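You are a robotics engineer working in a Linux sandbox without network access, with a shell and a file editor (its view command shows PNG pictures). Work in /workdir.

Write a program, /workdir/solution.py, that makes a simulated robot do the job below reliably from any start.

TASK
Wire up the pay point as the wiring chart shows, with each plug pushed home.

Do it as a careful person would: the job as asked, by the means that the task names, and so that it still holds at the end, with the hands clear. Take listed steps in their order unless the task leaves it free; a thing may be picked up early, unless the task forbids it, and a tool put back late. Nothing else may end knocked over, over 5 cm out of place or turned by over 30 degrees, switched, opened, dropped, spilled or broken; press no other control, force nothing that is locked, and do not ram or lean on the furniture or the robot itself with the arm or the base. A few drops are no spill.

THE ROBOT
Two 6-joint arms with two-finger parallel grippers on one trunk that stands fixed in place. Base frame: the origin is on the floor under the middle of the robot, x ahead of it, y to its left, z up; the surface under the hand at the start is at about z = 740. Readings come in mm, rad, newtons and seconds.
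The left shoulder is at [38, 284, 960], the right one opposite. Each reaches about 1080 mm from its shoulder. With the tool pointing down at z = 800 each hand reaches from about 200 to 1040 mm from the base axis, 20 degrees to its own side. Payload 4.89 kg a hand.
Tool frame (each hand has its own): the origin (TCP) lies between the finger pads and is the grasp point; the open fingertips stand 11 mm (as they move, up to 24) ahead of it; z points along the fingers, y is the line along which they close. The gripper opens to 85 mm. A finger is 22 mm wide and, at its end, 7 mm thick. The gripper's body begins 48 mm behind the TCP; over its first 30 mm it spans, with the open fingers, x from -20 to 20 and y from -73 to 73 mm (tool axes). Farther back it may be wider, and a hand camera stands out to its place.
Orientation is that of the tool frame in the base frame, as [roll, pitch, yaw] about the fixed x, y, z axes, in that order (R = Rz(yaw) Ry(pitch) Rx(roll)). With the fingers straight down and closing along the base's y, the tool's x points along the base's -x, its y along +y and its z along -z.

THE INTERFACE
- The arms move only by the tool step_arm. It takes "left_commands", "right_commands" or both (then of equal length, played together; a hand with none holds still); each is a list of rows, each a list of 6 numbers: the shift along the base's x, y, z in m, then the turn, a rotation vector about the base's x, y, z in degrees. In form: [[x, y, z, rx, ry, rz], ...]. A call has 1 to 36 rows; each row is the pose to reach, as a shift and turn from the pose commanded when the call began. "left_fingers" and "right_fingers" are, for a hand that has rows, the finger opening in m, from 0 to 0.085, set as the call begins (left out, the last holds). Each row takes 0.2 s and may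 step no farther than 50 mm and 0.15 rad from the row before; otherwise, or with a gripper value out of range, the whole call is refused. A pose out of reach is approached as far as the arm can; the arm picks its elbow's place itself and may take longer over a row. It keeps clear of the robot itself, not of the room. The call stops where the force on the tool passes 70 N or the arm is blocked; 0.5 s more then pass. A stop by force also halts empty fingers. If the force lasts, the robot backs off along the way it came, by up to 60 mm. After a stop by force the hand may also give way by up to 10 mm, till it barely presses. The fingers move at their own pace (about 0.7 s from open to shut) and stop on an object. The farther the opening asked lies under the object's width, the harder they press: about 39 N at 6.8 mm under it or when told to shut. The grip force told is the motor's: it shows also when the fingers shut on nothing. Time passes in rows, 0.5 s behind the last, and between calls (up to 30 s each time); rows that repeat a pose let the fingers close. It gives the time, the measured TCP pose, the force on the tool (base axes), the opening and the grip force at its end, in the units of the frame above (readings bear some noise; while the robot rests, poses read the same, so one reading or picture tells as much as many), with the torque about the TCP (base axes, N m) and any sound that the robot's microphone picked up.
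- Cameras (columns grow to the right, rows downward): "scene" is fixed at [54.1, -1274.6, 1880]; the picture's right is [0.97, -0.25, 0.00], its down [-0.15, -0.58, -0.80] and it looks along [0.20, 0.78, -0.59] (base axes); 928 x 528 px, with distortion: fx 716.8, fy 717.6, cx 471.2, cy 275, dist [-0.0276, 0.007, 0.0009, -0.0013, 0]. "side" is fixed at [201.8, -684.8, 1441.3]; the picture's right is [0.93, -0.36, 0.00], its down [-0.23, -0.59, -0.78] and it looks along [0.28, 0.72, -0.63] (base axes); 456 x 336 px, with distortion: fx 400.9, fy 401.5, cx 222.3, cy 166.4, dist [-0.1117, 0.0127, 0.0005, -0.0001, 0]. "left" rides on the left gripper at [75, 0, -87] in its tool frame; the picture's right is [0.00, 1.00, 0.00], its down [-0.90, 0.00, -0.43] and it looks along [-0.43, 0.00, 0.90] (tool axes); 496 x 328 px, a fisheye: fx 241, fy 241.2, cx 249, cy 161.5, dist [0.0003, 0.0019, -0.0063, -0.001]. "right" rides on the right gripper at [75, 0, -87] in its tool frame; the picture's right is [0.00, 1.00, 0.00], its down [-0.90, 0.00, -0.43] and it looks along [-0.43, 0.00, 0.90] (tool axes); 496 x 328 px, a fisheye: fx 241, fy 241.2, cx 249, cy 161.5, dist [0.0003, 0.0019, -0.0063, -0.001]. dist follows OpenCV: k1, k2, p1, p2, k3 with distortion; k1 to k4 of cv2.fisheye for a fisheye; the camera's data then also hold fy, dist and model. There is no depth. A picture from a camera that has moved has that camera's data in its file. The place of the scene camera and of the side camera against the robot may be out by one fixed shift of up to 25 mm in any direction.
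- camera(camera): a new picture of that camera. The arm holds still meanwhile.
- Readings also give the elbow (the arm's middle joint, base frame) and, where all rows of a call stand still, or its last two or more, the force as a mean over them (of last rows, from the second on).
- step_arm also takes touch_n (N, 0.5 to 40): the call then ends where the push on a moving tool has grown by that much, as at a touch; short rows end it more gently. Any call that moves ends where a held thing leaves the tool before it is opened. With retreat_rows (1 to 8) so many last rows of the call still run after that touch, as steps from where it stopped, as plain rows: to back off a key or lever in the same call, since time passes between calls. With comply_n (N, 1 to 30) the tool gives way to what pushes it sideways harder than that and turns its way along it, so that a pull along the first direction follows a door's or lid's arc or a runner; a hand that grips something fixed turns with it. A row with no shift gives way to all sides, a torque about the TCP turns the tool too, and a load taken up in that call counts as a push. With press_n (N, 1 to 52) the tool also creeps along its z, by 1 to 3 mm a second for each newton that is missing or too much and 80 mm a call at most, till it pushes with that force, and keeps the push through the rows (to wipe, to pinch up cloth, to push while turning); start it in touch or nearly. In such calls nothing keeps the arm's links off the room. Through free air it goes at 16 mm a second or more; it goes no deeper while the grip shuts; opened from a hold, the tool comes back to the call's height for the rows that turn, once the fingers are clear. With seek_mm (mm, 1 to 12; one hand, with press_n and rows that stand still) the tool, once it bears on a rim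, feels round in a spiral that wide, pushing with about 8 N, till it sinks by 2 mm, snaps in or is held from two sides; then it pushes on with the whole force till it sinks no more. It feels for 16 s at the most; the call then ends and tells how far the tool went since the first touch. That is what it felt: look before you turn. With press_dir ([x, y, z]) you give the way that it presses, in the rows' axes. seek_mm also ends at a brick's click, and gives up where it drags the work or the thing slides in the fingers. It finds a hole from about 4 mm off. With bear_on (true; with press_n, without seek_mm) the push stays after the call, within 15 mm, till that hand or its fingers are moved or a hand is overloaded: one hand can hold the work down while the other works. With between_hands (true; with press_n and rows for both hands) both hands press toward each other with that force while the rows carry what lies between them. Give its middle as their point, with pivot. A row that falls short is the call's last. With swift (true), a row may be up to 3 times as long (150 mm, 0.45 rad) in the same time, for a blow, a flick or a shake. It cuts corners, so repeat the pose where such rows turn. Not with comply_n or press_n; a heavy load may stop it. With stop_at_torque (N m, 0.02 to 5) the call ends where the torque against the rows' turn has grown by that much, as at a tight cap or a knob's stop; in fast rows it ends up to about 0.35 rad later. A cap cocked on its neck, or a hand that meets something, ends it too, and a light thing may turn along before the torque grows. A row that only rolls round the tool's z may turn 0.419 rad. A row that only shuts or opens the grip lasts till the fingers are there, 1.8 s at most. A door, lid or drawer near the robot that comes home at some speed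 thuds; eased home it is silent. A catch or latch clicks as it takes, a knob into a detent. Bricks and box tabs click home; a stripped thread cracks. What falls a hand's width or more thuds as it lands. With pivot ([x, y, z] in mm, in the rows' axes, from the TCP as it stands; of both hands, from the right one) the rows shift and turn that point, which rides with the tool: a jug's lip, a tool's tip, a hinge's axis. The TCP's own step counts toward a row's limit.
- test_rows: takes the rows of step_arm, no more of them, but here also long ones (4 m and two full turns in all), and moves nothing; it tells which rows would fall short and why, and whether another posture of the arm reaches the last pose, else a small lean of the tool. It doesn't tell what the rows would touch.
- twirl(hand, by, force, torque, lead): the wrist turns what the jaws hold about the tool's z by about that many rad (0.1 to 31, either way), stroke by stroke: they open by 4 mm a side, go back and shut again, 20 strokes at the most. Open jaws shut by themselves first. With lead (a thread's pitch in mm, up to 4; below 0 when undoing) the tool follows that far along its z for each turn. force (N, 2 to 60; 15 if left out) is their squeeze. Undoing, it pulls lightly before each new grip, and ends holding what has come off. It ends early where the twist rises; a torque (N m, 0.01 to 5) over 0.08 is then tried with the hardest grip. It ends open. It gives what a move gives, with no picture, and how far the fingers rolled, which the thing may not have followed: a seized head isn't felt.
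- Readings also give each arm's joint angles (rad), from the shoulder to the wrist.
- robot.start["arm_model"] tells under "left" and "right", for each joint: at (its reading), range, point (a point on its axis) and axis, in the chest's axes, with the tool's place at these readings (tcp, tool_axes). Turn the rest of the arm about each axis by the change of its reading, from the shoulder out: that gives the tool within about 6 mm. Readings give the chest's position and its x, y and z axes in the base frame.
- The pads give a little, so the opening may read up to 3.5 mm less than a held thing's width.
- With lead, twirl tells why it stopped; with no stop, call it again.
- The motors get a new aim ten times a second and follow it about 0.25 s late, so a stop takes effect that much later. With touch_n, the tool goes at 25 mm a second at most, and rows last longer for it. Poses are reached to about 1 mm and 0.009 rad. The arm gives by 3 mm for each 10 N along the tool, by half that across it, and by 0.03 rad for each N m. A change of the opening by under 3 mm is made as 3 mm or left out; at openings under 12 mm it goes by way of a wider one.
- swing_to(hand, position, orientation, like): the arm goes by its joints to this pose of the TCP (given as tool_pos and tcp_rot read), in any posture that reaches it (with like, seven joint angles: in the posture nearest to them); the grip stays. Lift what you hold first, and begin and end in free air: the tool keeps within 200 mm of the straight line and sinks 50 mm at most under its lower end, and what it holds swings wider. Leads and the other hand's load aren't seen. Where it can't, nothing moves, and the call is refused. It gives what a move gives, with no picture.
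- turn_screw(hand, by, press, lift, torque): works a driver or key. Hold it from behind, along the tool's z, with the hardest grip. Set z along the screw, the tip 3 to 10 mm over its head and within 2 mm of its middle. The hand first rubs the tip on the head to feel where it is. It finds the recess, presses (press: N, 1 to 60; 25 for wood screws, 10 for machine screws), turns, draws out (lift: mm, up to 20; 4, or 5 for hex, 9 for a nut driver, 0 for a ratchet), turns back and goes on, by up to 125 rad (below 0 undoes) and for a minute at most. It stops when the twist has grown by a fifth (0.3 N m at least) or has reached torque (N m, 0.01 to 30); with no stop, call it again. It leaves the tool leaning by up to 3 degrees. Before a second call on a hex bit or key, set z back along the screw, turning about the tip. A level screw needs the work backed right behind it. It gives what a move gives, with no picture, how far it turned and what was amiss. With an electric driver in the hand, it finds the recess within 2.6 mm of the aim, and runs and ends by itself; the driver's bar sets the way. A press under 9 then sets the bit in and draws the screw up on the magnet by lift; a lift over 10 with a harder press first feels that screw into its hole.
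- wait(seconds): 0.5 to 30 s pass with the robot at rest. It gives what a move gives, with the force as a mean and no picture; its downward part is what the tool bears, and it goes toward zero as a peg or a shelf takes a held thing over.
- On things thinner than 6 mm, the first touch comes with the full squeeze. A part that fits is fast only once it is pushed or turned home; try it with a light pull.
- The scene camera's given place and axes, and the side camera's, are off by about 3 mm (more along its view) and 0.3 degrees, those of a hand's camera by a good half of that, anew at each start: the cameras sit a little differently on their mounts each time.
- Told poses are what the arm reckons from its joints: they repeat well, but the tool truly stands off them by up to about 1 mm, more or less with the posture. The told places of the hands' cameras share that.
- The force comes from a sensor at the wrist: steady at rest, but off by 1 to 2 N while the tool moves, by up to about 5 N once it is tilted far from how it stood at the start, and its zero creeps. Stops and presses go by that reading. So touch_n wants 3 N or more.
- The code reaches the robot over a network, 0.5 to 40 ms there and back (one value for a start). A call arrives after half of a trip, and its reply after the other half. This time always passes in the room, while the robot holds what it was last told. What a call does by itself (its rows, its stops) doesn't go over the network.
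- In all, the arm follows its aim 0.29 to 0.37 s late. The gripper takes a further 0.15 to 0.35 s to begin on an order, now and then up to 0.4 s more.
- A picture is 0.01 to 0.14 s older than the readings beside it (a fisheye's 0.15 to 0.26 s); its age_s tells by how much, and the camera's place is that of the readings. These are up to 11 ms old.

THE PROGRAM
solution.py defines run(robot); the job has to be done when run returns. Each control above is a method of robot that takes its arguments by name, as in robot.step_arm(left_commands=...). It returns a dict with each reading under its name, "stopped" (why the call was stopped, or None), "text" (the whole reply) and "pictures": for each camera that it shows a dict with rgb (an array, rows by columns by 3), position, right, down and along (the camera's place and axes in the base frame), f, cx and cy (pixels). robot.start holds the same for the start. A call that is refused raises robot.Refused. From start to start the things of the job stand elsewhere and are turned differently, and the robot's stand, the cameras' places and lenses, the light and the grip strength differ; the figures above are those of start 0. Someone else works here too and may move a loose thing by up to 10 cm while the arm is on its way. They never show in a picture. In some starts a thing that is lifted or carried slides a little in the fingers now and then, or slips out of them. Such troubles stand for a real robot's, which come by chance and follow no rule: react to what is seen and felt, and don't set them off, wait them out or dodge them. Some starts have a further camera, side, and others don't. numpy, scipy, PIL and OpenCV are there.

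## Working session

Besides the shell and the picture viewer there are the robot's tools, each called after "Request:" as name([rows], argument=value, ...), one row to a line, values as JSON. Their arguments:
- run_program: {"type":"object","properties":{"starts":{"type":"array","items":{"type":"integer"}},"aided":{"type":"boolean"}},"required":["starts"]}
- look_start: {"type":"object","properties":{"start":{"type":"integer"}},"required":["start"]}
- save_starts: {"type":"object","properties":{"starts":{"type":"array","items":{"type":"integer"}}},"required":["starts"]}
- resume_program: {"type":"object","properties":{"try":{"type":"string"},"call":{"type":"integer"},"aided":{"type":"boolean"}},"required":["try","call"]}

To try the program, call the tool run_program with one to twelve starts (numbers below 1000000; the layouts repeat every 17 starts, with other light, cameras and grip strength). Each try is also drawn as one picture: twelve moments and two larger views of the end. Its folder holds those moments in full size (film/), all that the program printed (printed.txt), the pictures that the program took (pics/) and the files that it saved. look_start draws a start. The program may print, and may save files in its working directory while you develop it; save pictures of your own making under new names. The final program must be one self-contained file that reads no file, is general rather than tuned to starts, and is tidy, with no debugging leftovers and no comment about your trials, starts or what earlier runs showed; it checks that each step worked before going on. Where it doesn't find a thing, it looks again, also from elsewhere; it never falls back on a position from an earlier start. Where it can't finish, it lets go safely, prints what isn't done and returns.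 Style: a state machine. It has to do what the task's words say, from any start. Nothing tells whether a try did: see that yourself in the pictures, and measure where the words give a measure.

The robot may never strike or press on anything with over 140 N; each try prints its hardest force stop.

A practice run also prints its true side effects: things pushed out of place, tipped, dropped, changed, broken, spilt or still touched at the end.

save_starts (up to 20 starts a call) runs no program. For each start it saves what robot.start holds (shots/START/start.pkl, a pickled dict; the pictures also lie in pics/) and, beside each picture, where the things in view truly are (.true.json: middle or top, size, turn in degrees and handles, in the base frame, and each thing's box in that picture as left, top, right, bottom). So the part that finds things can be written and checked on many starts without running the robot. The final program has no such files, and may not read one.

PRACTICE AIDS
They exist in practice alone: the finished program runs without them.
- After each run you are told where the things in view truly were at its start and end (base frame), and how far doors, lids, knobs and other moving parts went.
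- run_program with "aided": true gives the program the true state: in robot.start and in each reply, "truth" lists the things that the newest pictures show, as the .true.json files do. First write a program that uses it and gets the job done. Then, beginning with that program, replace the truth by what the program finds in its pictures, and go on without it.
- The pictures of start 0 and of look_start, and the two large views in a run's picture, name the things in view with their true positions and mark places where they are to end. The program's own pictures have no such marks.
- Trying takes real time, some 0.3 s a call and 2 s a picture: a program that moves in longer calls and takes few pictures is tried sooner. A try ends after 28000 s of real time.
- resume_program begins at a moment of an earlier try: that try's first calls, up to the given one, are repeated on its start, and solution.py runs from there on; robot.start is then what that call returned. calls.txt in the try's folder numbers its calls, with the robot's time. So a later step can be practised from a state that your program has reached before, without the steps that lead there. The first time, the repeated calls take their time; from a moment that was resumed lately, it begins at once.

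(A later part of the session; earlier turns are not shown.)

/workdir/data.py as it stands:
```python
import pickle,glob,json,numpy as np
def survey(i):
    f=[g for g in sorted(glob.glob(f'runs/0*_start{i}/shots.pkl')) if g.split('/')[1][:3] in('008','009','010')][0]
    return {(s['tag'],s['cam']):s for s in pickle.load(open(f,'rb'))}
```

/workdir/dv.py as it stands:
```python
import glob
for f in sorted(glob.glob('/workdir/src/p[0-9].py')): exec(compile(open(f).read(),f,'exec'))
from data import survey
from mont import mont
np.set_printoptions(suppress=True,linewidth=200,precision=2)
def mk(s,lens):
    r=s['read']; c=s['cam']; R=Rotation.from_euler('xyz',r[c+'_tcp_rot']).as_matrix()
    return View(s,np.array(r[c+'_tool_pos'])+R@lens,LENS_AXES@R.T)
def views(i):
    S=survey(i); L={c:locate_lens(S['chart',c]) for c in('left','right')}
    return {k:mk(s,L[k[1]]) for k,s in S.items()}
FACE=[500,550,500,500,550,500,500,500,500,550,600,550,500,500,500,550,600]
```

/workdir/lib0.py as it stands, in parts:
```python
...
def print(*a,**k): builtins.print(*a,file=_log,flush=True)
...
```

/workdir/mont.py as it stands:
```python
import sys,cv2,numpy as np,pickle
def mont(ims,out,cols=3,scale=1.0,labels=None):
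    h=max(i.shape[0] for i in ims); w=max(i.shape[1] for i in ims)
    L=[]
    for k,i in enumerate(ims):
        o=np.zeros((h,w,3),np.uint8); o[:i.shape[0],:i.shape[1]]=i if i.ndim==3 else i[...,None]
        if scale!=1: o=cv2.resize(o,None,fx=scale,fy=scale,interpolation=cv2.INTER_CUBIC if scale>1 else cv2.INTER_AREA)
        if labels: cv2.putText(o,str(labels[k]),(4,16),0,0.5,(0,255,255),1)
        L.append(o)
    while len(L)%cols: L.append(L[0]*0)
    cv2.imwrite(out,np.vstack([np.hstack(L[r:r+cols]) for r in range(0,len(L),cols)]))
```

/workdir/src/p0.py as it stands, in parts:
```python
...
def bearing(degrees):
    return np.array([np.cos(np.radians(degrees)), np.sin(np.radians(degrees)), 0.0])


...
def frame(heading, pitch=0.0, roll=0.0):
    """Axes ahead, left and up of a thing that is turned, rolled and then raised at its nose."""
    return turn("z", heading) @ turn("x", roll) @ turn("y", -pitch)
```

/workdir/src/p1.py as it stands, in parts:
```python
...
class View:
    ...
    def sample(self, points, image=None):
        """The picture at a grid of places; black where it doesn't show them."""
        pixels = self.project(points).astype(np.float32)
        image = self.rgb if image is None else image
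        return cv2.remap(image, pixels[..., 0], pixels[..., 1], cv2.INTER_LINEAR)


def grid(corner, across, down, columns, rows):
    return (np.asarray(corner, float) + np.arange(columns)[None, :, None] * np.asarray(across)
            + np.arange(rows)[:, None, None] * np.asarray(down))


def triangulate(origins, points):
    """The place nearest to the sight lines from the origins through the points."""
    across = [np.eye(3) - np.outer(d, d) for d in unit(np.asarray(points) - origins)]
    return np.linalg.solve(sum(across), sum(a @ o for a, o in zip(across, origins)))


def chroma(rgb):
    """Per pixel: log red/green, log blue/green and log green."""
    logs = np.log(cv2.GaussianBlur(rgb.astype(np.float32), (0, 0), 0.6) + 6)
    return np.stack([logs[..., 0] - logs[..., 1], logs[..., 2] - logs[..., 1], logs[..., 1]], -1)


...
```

View /workdir/v/a.png

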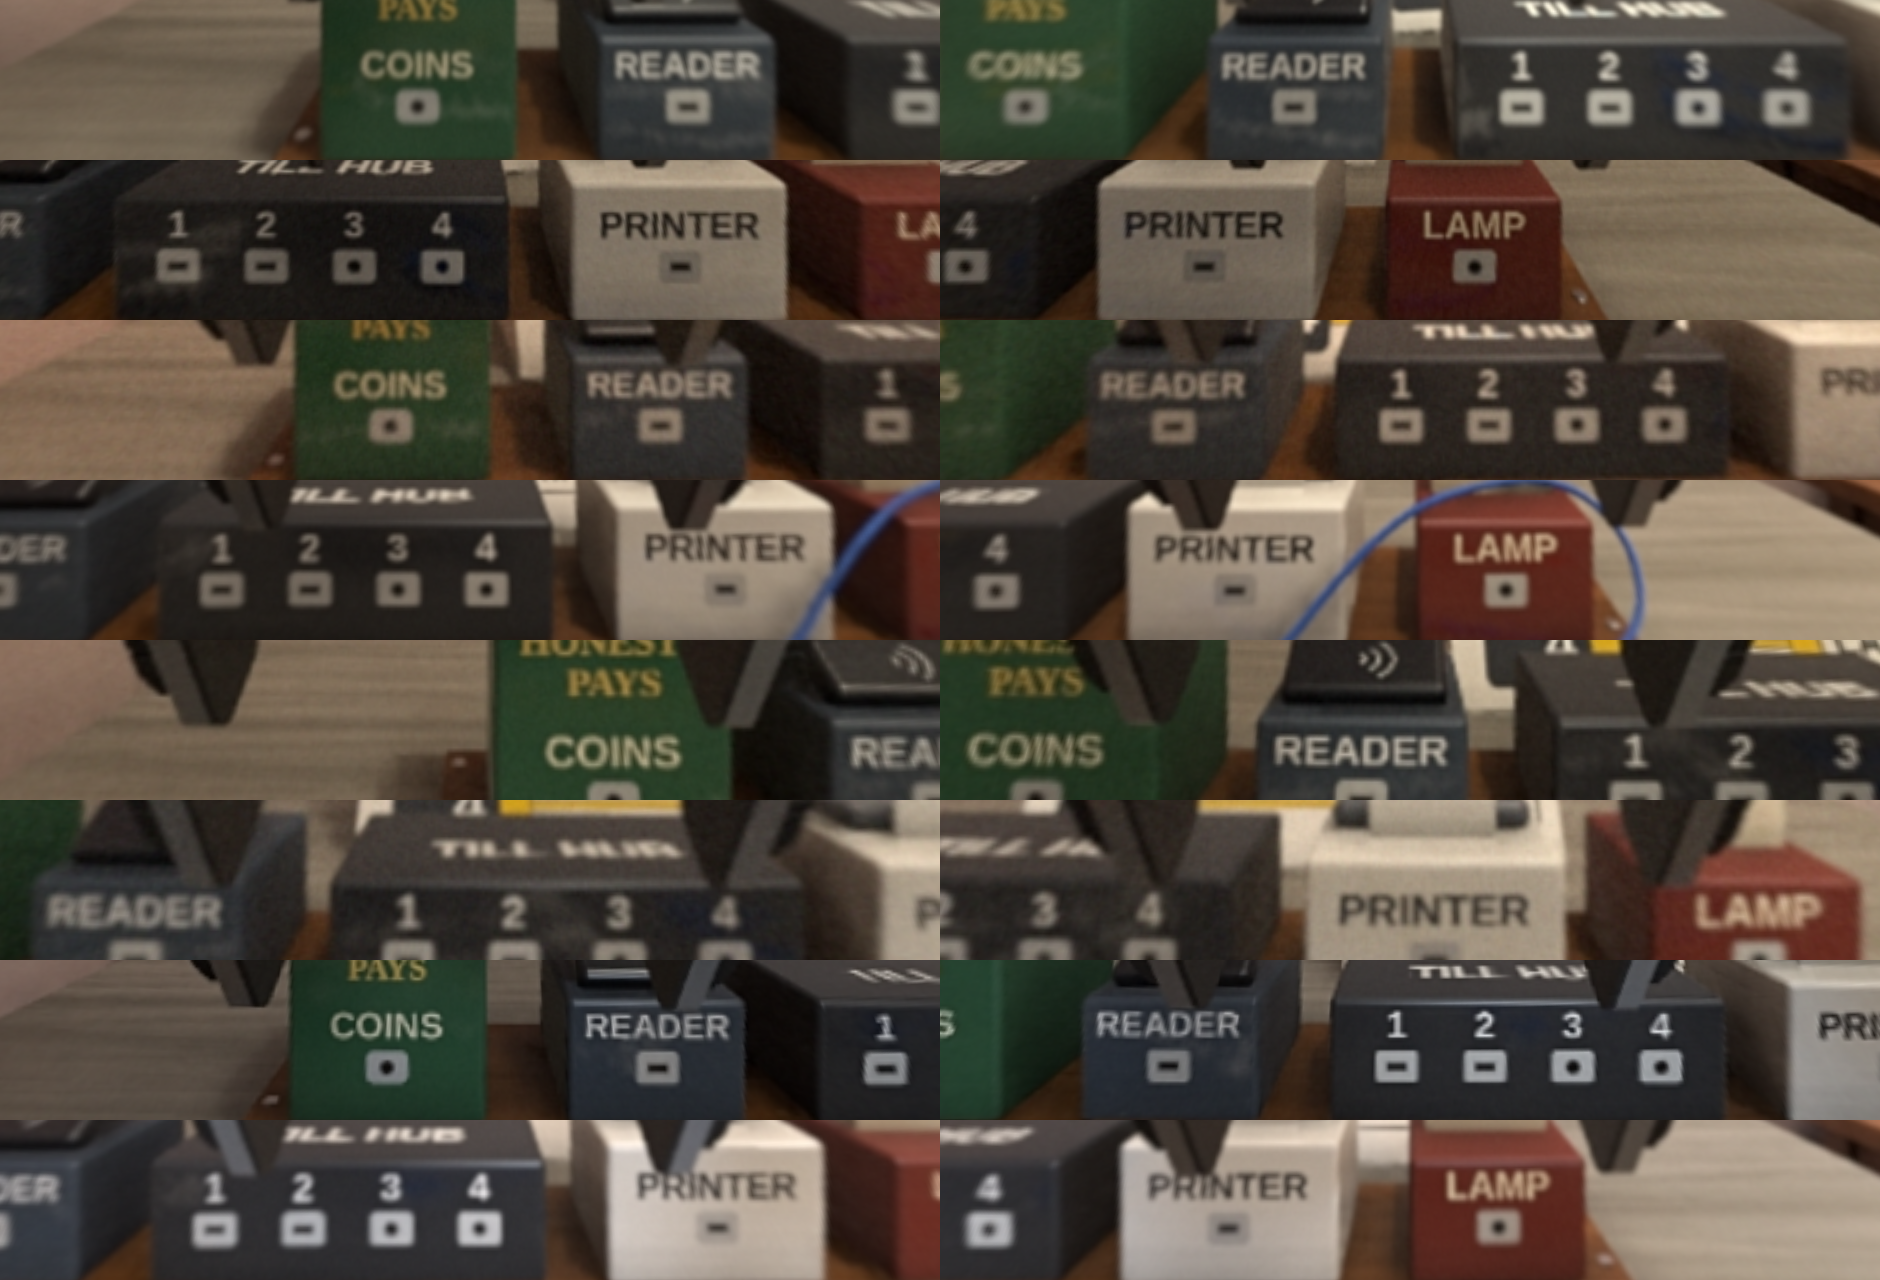

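```bash
cd /workdir && cat > src/p2.py <<'E'

# ---------------------------------------------------------------- the pay point and its chart

SOCKET_HEIGHT = 42.0
DEVICE_HEIGHT = 130.0
CHART_BEHIND, CHART_LEAN = 270.0, 27.0


@dataclass(frozen=True)
class Shape:
    """A kind of plug: its body, and the metal nose that stands out ahead of it."""
    flat: bool
    length: float
    width: float
    height: float
    nose: float


FLAT = Shape(True, 29.0, 17.0, 12.0, 7.0)
ROUND = Shape(False, 30.0, 14.0, 14.0, 10.0)


@dataclass
class Front:
    """The upright plane in which the devices have their sockets."""
    point: np.ndarray
    heading: float

    @property
    def inward(self):
        return bearing(self.heading)

    @property
    def left(self):
        return bearing(self.heading + 90)

    def distance(self, points):
        return (self.point - points) @ self.inward

    def patch(self, middle, width, height, step):
        columns, rows = 2 * round(width / 2 / step) + 1, 2 * round(height / 2 / step) + 1
        corner = middle + self.left * (columns // 2 * step) + Z * (rows // 2 * step)
        return grid(corner, -self.left * step, -Z * step, columns, rows)


@dataclass(eq=False)
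class Socket:
    place: np.ndarray
    shape: Shape
    name: str = ""
    colour: str = ""
    on_hub: bool = False
    filled: bool = False


def find_front(views):
    """The devices' front, roughly, from the near edge of the wooden plank that bears them."""
    places = grid([760, 620, TABLE + 10], -2 * Y, -2 * X, 620, 230)
    edge = []
    for view in views:
        image = view.sample(places)
        tint = chroma(image)
        tint -= np.median(tint[160:][image[160:].max(2) > 12], 0)
        wood = (tint[..., 0] > 0.17) & (np.abs(tint[..., 1] + 0.52) < 0.37) & (tint[..., 2] < -0.1)
        wood = ndimage.binary_opening(wood, np.ones((2, 9)))
        edge.append(places[1:][wood[:-1] & ~wood[1:]])
    edge = np.vstack(edge)
    votes = []
    for heading in np.arange(-20, 20.1, 0.25):
        counts, bins = np.histogram(edge @ bearing(heading), np.arange(250, 780))
        counts = np.convolve(counts, np.ones(5), "same")
        votes.append((counts.max(), heading, bins[counts.argmax()]))
    count, heading, distance = max(votes)
    if count < 90:
        return None
    return Front(bearing(heading) * (distance + 8) + Z * (TABLE + SOCKET_HEIGHT), heading)


def socket_template(shape, step):
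    up, along = np.mgrid[-6.5:6.6:step, -8.5:8.6:step]
    outside = (np.maximum(np.abs(along) - 4.8, np.abs(up) - 1.9) if shape.flat
               else np.hypot(along, up) - 2.9)
    return (1 / (1 + np.exp(-outside / 0.55))).astype(np.float32)


def spot_sockets(view, front, middle, width, height, shapes=(FLAT, ROUND)):
    """Likeness, place on the front and shape of each empty socket in a window, best first."""
    step = 0.5
    places = front.patch(middle, width + 17, height + 13, step)
    grey = view.sample(places).mean(2).astype(np.float32)
    scores = np.array([cv2.matchTemplate(grey, socket_template(shape, step), cv2.TM_CCOEFF_NORMED)
                       for shape in shapes])
    best = scores.max(0)
    peaks = (best > 0.72) & (best == ndimage.maximum_filter(best, 31))
    found = []
    for row, column in np.argwhere(peaks[1:-1, 1:-1]) + 1:
        kind = scores[:, row, column].argmax()
        score = scores[kind]
        down, across = (0.5 * (a - c) / (a - 2 * b + c - 1e-9) for a, b, c in
                        (score[row - 1:row + 2, column], score[row, column - 1:column + 2]))
        if np.ptp(grey[row + 4:row + 23, column + 4:column + 31]) > 20:
            place = places[row + 13, column + 17] - (front.left * across + Z * down) * step
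            found.append((score[row, column], place, shapes[kind]))
    return sorted(found, key=lambda spot: -spot[0])


def find_sockets(views, front):
    """The front, exactly, and its sockets from left to right; None unless all eight are seen."""
    sights = []
    for view in views:
        ahead = view.origin + front.inward * front.distance(view.origin)
        middle = np.r_[ahead[:2], front.point[2]]
        sights += [(view.origin, *spot) for spot in spot_sockets(view, front, middle, 520, 18)]
    sights.sort(key=lambda sight: -sight[2] @ front.left)
    groups = []
    for sight in sights:
        if not groups or np.linalg.norm(groups[-1][-1][2] - sight[2]) > 12:
            groups.append([])
        groups[-1].append(sight)
    groups = [group for group in groups if len(group) > 1 or group[0][1] > 0.85]
    crossed = np.array([triangulate(np.array([s[0] for s in group]), [s[2] for s in group])
                        for group in groups if len(group) > 2])
    if len(groups) != 8 or len(crossed) < 4:
        return None
    slopes = [(b[0] - a[0]) / (b[1] - a[1]) for a, b in itertools.combinations(crossed, 2)
              if abs(b[1] - a[1]) > 80]
    heading = -np.degrees(np.arctan(np.median(slopes)))
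    front = Front(bearing(heading) * np.median(crossed @ bearing(heading))
                  + Z * np.median(crossed[:, 2]), heading)
    sockets = []
    for group in groups:
        origin, _, place, _ = min(group, key=lambda s: abs((s[2] - s[0]) @ front.left))
        place = origin + (place - origin) * front.distance(origin) / ((place - origin) @ front.inward)
        shape = max((FLAT, ROUND), key=lambda kind: sum(s[1] for s in group if s[3] is kind))
        sockets.append(Socket(np.r_[place[:2], front.point[2]], shape))
    return front, sockets


def split_off_hub(sockets):
    """The four sockets that stand side by side, which count from the left, and the others."""
    first = min(range(len(sockets) - 3),
                key=lambda i: np.linalg.norm(sockets[i].place - sockets[i + 3].place))
    return sockets[first:first + 4], sockets[:first] + sockets[first + 4:]


def cut_out_label(view, front, socket):
    """The word above a device's socket, dark on light."""
    grey = view.sample(front.patch(socket.place + 21 * Z, 86, 19, 0.5)).mean(2).astype(np.float32)
    busy = np.flatnonzero(grey.std(0) > 0.4 * np.percentile(grey.std(0), 90))
    margin = max(busy[0], grey.shape[1] - 1 - busy[-1], 1)
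    word = grey[:, margin:-margin]
    return word if word[[0, -1]].mean() > word.mean() else -word


def word_likeness(box, label):
    best = -1.0
    for width in range(68, 104, 2):
        size = (width, min(round(width * label.shape[0] / label.shape[1]), box.shape[0] - 4))
        scaled = cv2.resize(label, size, interpolation=cv2.INTER_AREA)
        best = max(best, cv2.matchTemplate(box, scaled, cv2.TM_CCOEFF_NORMED).max())
    return best


def chart_rows(view, front, hub_place):
    """Colour and word box of the chart's rows from the top down, or None if it isn't clear."""
    up = frame(front.heading, -CHART_LEAN) @ Z
    corner = hub_place + front.inward * CHART_BEHIND + 90 * Z + 170 * up + 480 * front.left
    image = view.sample(grid(corner, -front.left, -up, 960, 340))
    tint = chroma(image)
    red, blue = tint[..., 0], tint[..., 1]
    bars = []
    for colour, mask in (("blue", blue - red > 0.45), ("red", (red > 0.75) & (blue > -0.5)),
                         ("yellow", (blue < -0.7) & (red < 0.6))):
        labels, _ = ndimage.label(mask)
        boxes = [(box[1].stop - box[1].start, number, box[0].stop - box[0].start)
                 for number, box in enumerate(ndimage.find_objects(labels), 1)]
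        boxes = [box for box in boxes if 110 < box[0] < 230 and box[2] < 45]
        if not boxes:
            return None
        rows, columns = np.nonzero(labels == max(boxes)[1])
        slope, level = np.polyfit(columns, rows, 1)
        bars.append((colour, np.array([columns.max(), slope * columns.max() + level, slope,
                                       np.ptp(columns)])))
    bars.sort(key=lambda bar: bar[1][1])
    top, middle, bottom = (bar[1] for bar in bars)
    upper, lower = middle[1] - top[1], bottom[1] - middle[1]
    grey = image.mean(2).astype(np.float32)

    def strip(bar, start, length, height):
        along = np.array([1, bar[2]]) * top[3] / 180
        down = np.array([-along[1], along[0]])
        pixels = grid(bar[:2] + along * start - down * height / 2, along, down, length, height)
        return cv2.remap(grey, *pixels.astype(np.float32).transpose(2, 0, 1), cv2.INTER_LINEAR)

    if upper > 1.5 * lower:
        bars.insert(1, ("white", (top + middle) / 2))
    elif lower > 1.5 * upper:
        bars.insert(2, ("white", (middle + bottom) / 2))
    elif strip(2 * top - middle, -230, 40, 24).mean() < 0.6 * np.median(strip(top, 10, 90, 30)):
        bars.insert(0, ("white", 2 * top - middle))
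    else:
        bars.append(("white", 2 * bottom - middle))
    return [(colour, strip(bar, 0, 114, 42)) for colour, bar in bars]


def read_chart(chart_views, front_views, front, hub, devices):
    """For each of the hub's sockets the lead's colour and the device's socket, or None."""
    readings = [rows for rows in (chart_rows(view, front, (hub[1].place + hub[2].place) / 2)
                                  for view in chart_views) if rows]
    orders = [tuple(colour for colour, _ in rows) for rows in readings]
    colours = max(orders, key=orders.count, default=None)
    if colours is None or 2 * orders.count(colours) <= len(orders):
        return None
    readings = [rows for rows, order in zip(readings, orders) if order == colours]
    likeness = np.zeros((len(hub), len(devices)))
    for column, device in enumerate(devices):
        nearest = sorted(front_views, key=lambda view: np.linalg.norm(view.origin - device.place))
        labels = [cut_out_label(view, front, device) for view in nearest[:2]]
        for row in range(len(hub)):
            likeness[row, column] = max(word_likeness(rows[row][1], label)
                                        for rows in readings for label in labels)
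    ranked = sorted((likeness[range(len(hub)), order].sum(), order)
                    for order in itertools.permutations(range(len(devices))))
    score, order = ranked[-1]
    fitting = all(socket.shape is devices[i].shape for socket, i in zip(hub, order))
    if not fitting or score - ranked[-2][0] < 0.2:
        return None
    return [(colour, devices[i]) for colour, i in zip(colours, order)]

E
cat > t1.py <<'E'
from dv import *
import time
for i in range(17):
    V=views(i); t=time.time()
    f=find_front([V['top','left'],V['top','right']]); FV=[v for k,v in V.items() if k[0].startswith('front')]
    r=find_sockets(FV,f)
    if r is None: print(i,'none',f); continue
    f2,S=r; hub,dev=split_off_hub(S)
    c=read_chart([V['chart','left'],V['chart','right']],FV,f2,hub,dev)
    print(i,f.point[0].round(),f.heading,f2.point,round(f2.heading,2),np.array([s.place[1] for s in S]),''.join('OF'[s.shape.flat] for s in S),c and [(a[0],dev.index(b)) for a,b in c],round(time.time()-t,2))
E
python t1.py
```

```text
0 504.0 0.0 [499.62  -1.47 782.08] -0.17 [ 314.64  178.95   65.08   21.01  -22.07  -66.   -184.94 -319.87] OFFFOOFO [('b', 2), ('w', 1), ('r', 0), ('y', 3)] 0.38
1 552.0 0.0 [551.12  -4.24 780.66] -0.44 [ 369.69  230.98  114.25   70.07   25.98  -14.87 -134.55 -271.11] OFFFOOFO [('b', 2), ('w', 1), ('r', 0), ('y', 3)] 0.59
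2 504.0 0.0 [500.65  -0.21 781.48] -0.02 [ 315.71  179.76   65.47   21.24  -21.56  -65.72 -185.09 -321.31] OFFFOOFO [('b', 2), ('w', 1), ('r', 0), ('y', 3)] 0.57
3 504.0 0.0 [499.9    0.64 781.58] 0.07 [ 365.23  229.95  116.06   71.99   27.97  -15.83 -135.03 -269.98] OFFFOOFO [('b', 2), ('w', 1), ('r', 0), ('y', 3)] 0.34
4 552.0 0.0 [548.95  -0.95 781.48] -0.1 [ 314.24  179.57   65.01   21.13  -21.69  -65.77 -185.35 -320.26] OFFFOOFO None 0.55
5 504.0 0.0 [499.76   0.73 782.1 ] 0.08 [ 364.79  229.76  115.91   71.88   27.87  -15.71 -134.92 -270.32] OFFFOOFO [('b', 2), ('w', 1), ('r', 0), ('y', 3)] 0.56
6 504.0 0.0 [499.89   0.03 782.28] 0.0 [ 315.35  179.91   65.9    21.95  -21.57  -65.7  -184.9  -319.82] OFFFOOFO [('b', 2), ('w', 1), ('r', 0), ('y', 3)] 0.56
7 504.0 0.0 [499.5   -1.91 782.56] -0.22 [ 314.88  179.6    65.54   21.73  -22.51  -66.65 -185.4  -319.93] OFFFOOFO [('b', 2), ('w', 1), ('r', 0), ('y', 3)] 0.56
8 502.0 0.0 [499.04  -0.83 782.09] -0.1 [ 364.57  229.16  115.01   70.9    26.96  -16.48 -135.23 -270.03] OFFFOOFO [('b', 2), ('w', 1), ('r', 0), ('y', 3)] 0.56
9 552.0 0.0 [549.93  -3.11 781.32] -0.32 [ 315.21  179.6    64.8    20.94  -22.72  -66.92 -185.75 -321.27] OFFFOOFO None 0.34
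10 552.0 0.0 [550.22  -0.15 781.43] -0.02 [ 215.18   80.22  -34.32  -78.45 -122.49 -166.44 -285.39 -420.58] OFFFOOFO None 0.35
11 552.0 0.0 [548.57  -0.05 782.13] -0.01 [ 264.47  128.92   15.46  -27.26  -71.21 -115.13 -234.3  -369.61] OFFFOOFO [('b', 2), ('w', 1), ('r', 0), ('y', 3)] 0.55
12 504.0 0.0 [499.79   1.42 782.02] 0.16 [ 364.74  229.85  116.28   72.3    28.26  -15.92 -134.92 -270.03] OFFFOOFO [('b', 2), ('w', 1), ('r', 0), ('y', 3)] 0.55
13 502.0 0.0 [499.48  -0.74 781.17] -0.08 [ 314.74  180.57   66.09   22.06  -23.23  -67.16 -185.63 -320.49] OFFFOOFO [('b', 2), ('w', 1), ('r', 0), ('y', 3)] 0.56
14 502.0 0.0 [498.83  -0.86 781.39] -0.1 [ 265.5   129.85   15.79  -27.83  -71.66 -115.62 -234.8  -368.97] OFFFOOFO [('b', 2), ('w', 1), ('r', 0), ('y', 3)] 0.57
15 550.0 0.0 [549.96   0.44 781.19] 0.05 [ 315.64  179.67   65.9    21.72  -22.2   -66.32 -185.55 -320.41] OFFFOOFO [('b', 2), ('w', 1), ('r', 0), ('y', 3)] 0.34
16 600.0 0.0 [600.44  -0.73 781.53] -0.07 [ 265.24  130.05   15.38  -28.74  -72.61 -116.88 -235.83 -371.09] OFFFOOFO [('b', 2), ('w', 1), ('r', 0), ('y', 3)] 0.35
```

```bash
cd /workdir && cat > t1.py <<'E'
from dv import *
import time
for i in range(17):
    V=views(i); t=time.time()
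    f=find_front([V['top','left'],V['top','right']]); FV=[v for k,v in V.items() if k[0].startswith('front')]
    f2,S=find_sockets(FV,f); hub,dev=split_off_hub(S)
    for c in ('left','right'):
        rows=chart_rows(V['chart',c],f2,(hub[1].place+hub[2].place)/2)
        if rows is None: print(i,c,None); continue
        lab=[cut_out_label(min(FV,key=lambda v:np.linalg.norm(v.origin-d.place)),f2,d) for d in dev]
        L=np.array([[word_likeness(r[1],l) for l in lab] for r in rows])[:,[2,1,0,3]]
        print(i,c,''.join(r[0][0] for r in rows),L.diagonal(),(L-np.eye(4)).max(1),[l.shape[1]//2 for l in lab])
    if i in (4,9,10):
        v=V['chart','left']; up=frame(0,-27)@Z; im=v.sample(grid((hub[1].place+hub[2].place)/2+X*270+90*Z+170*up+480*Y,-Y,-up,960,340)); t=chroma(im); r,b=t[...,0],t[...,1]
        cv2.imwrite(f'v/k{i}.png',np.vstack([im[...,::-1],np.stack([b-r>.45,(b<-.7)&(r<.6),(r>.75)&(b>-.5)],-1).astype('u1')*255]))
mont([cv2.imread(f'v/k{i}.png') for i in (4,9,10)],'v/a.png',3,.6)
E
python t1.py
```

```text
0 left None
0 right bwry [0.84 0.94 0.93 0.97] [0.74 0.64 0.5  0.51] [55, 71, 78, 50]
1 left bwry [0.89 0.91 0.95 0.33] [0.73 0.71 0.59 0.4 ] [57, 72, 77, 50]
1 right bwry [0.9  0.93 0.96 0.56] [0.7  0.7  0.57 0.46] [57, 72, 77, 50]
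2 left bwry [0.81 0.9  0.95 0.94] [0.71 0.7  0.59 0.54] [55, 71, 78, 51]
2 right bwry [0.88 0.94 0.98 0.76] [0.72 0.7  0.59 0.49] [55, 71, 78, 51]
3 left None
3 right bwry [0.88 0.94 0.89 0.57] [0.77 0.66 0.49 0.4 ] [56, 71, 77, 50]
4 left bwry [0.77 0.86 0.94 0.38] [0.73 0.73 0.65 0.34] [55, 71, 78, 50]
4 right bwry [0.87 0.93 0.96 0.37] [0.72 0.7  0.58 0.43] [55, 71, 78, 50]
5 left bwry [0.9  0.9  0.96 0.93] [0.68 0.66 0.55 0.45] [54, 70, 78, 51]
5 right bwry [0.89 0.86 0.96 0.58] [0.66 0.66 0.6  0.39] [54, 70, 78, 51]
6 left bwry [0.83 0.78 0.89 0.89] [0.65 0.74 0.62 0.46] [55, 70, 78, 51]
6 right bwry [0.83 0.82 0.94 0.89] [0.62 0.72 0.63 0.45] [55, 70, 78, 51]
7 left bwry [0.8  0.87 0.95 0.94] [0.71 0.62 0.55 0.52] [54, 70, 77, 49]
7 right bwry [0.87 0.93 0.96 0.96] [0.7  0.64 0.51 0.5 ] [54, 70, 77, 49]
8 left bwry [0.82 0.88 0.96 0.95] [0.67 0.65 0.53 0.49] [55, 70, 77, 50]
8 right bwry [0.89 0.92 0.97 0.93] [0.69 0.67 0.49 0.51] [55, 70, 77, 50]
9 left None
9 right bwry [0.53 0.52 0.47 0.52] [0.69 0.65 0.56 0.46] [56, 70, 78, 50]
10 left bwry [0.6  0.23 0.41 0.64] [0.59 0.55 0.61 0.39] [55, 71, 77, 52]
10 right None
11 left bwry [0.85 0.85 0.95 0.54] [0.69 0.71 0.59 0.26] [55, 70, 77, 51]
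11 right bwry [0.89 0.89 0.97 0.62] [0.68 0.71 0.57 0.4 ] [55, 70, 77, 51]
12 left bwry [0.83 0.92 0.97 0.93] [0.71 0.64 0.52 0.5 ] [55, 70, 77, 50]
12 right bwry [0.9  0.94 0.93 0.78] [0.71 0.67 0.46 0.44] [55, 70, 77, 50]
13 left bwry [0.89 0.92 0.97 0.96] [0.69 0.67 0.53 0.46] [55, 70, 77, 49]
13 right bwry [0.9  0.93 0.96 0.95] [0.7  0.67 0.49 0.49] [55, 70, 77, 49]
14 left bwry [0.87 0.87 0.96 0.94] [0.66 0.68 0.56 0.44] [55, 70, 77, 50]
14 right bwry [0.87 0.86 0.97 0.95] [0.64 0.68 0.57 0.47] [55, 70, 77, 50]
15 left bwry [0.87 0.86 0.92 0.55] [0.61 0.73 0.56 0.3 ] [55, 70, 78, 51]
15 right None
16 left None
16 right bwry [0.85 0.95 0.94 0.52] [0.76 0.7  0.59 0.62] [55, 71, 78, 36]
```

View /workdir/v/a.png

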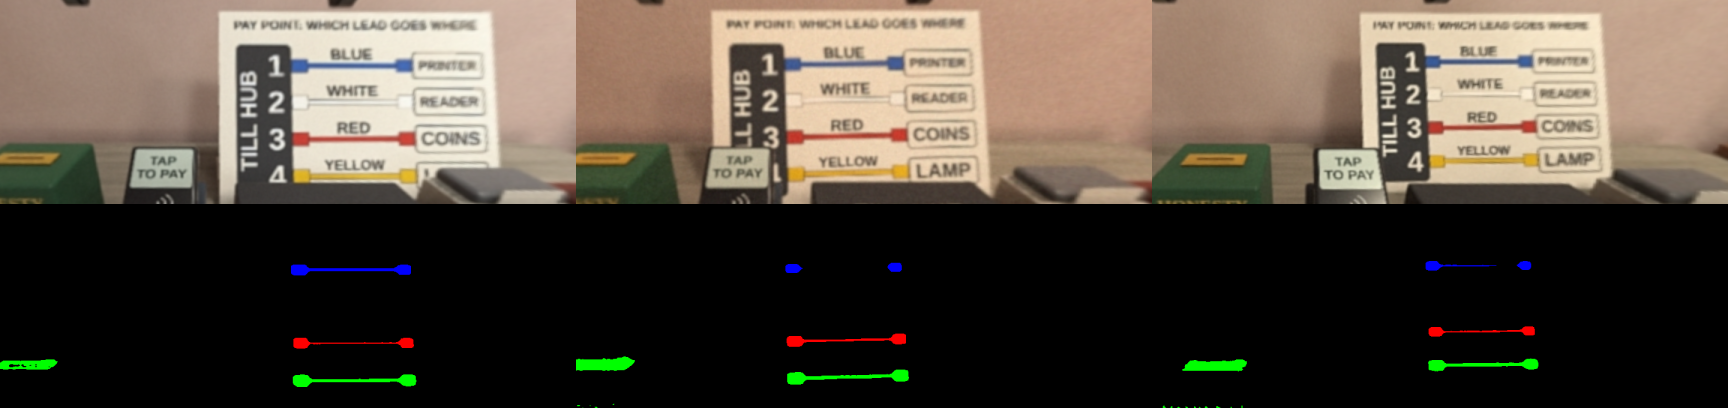

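```bash
cd /workdir && python - <<'E'
s=open('src/p2.py').read()
s=s.replace('''    tint = chroma(image)
    red, blue = tint[..., 0], tint[..., 1]
    bars = []
    for colour, mask in (("blue", blue - red > 0.45), ("red", (red > 0.75) & (blue > -0.5)),
                         ("yellow", (blue < -0.7) & (red < 0.6))):
''','''    tint = chroma(image)
    tint -= np.median(tint[tint[..., 2] >= np.percentile(tint[..., 2], 88)], 0)
    red, blue = tint[..., 0], tint[..., 1]
    bars = []
    for colour, mask in (("blue", blue - red > 0.3), ("red", (red > 0.42) & (blue > -0.25)),
                         ("yellow", (blue < -0.4) & (red < 0.4))):
''')
s=s.replace('''    ranked = sorted((likeness[range(len(hub)), order].sum(), order)
                    for order in itertools.permutations(range(len(devices))))
    score, order = ranked[-1]
    fitting = all(socket.shape is devices[i].shape for socket, i in zip(hub, order))
    if not fitting or score - ranked[-2][0] < 0.2:
        return None
    return [(colour, devices[i]) for colour, i in zip(colours, order)]
''','''    ranked = sorted((likeness[range(len(hub)), order].sum(), order)
                    for order in itertools.permutations(range(len(devices)))
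                    if all(socket.shape is devices[i].shape for socket, i in zip(hub, order)))
    if not ranked or ranked[-1][0] < 2.7 or any(s > ranked[-1][0] - 0.15 for s, _ in ranked[:-1]):
        return None
    return [(colour, devices[i]) for colour, i in zip(colours, ranked[-1][1])]
''')
open('src/p2.py','w').write(s)
E
python t1.py | awk '{print $1,$2,$3,$4,$5,$6,$7}' | paste - -
```

```text
0 left bwry [0.66 0.85 0.91 0.87]	0 right bwry [0.85 0.93 0.94 0.95]
1 left bwry [0.88 0.9 0.96 0.32]	1 right bwry [0.89 0.92 0.96 0.56]
2 left bwry [0.81 0.89 0.95 0.95]	2 right bwry [0.87 0.93 0.98 0.77]
3 left bwry [0.7 0.88 0.95 0.63]	3 right bwry [0.89 0.94 0.89 0.58]
4 left bwry [0.78 0.86 0.94 0.38]	4 right bwry [0.88 0.93 0.95 0.37]
5 left bwry [0.9 0.9 0.96 0.93]	5 right bwry [0.89 0.85 0.97 0.58]
6 left bwry [0.83 0.79 0.9 0.88]	6 right bwry [0.83 0.82 0.94 0.88]
7 left bwry [0.79 0.9 0.96 0.95]	7 right bwry [0.89 0.93 0.96 0.97]
8 left bwry [0.82 0.88 0.96 0.96]	8 right bwry [0.89 0.92 0.96 0.95]
9 left bwry [0.8 0.9 0.97 0.95]	9 right bwry [0.89 0.92 0.95 0.76]
10 left bwry [0.81 0.78 0.9 0.97]	10 right bwry [0.83 0.81 0.94 0.93]
11 left bwry [0.85 0.86 0.95 0.54]	11 right bwry [0.88 0.89 0.96 0.62]
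12 left bwry [0.84 0.92 0.96 0.94]	12 right bwry [0.9 0.92 0.93 0.77]
13 left bwry [0.89 0.9 0.97 0.94]	13 right bwry [0.89 0.9 0.97 0.95]
14 left bwry [0.88 0.87 0.97 0.94]	14 right bwry [0.87 0.85 0.96 0.95]
15 left bwry [0.87 0.84 0.93 0.55]	15 right bwry [0.82 0.77 0.91 0.43]
16 left bwry [0.76 0.88 0.91 0.79]	16 right bwry [0.86 0.94 0.95 0.51]
```

```bash
cd /workdir && cat > t1.py <<'E'
from dv import *
import pickle
S=pickle.load(open('runs/004_start0/shots.pkl','rb'))
ims=[s['rgb'][60:260,150:350,::-1] for s in S if s['tag'] in('over','shut','up','front','touch','away') and s['cam']=='left']
V=survey(1); ims+= [V['front','left']['rgb'][10:110,50:150,::-1].repeat(2,0).repeat(2,1),V['front','left']['rgb'][50:150,200:300,::-1].repeat(2,0).repeat(2,1)]
mont(ims,'v/a.png',4,2.2)
E
python t1.py
```

```text
(no output)
```

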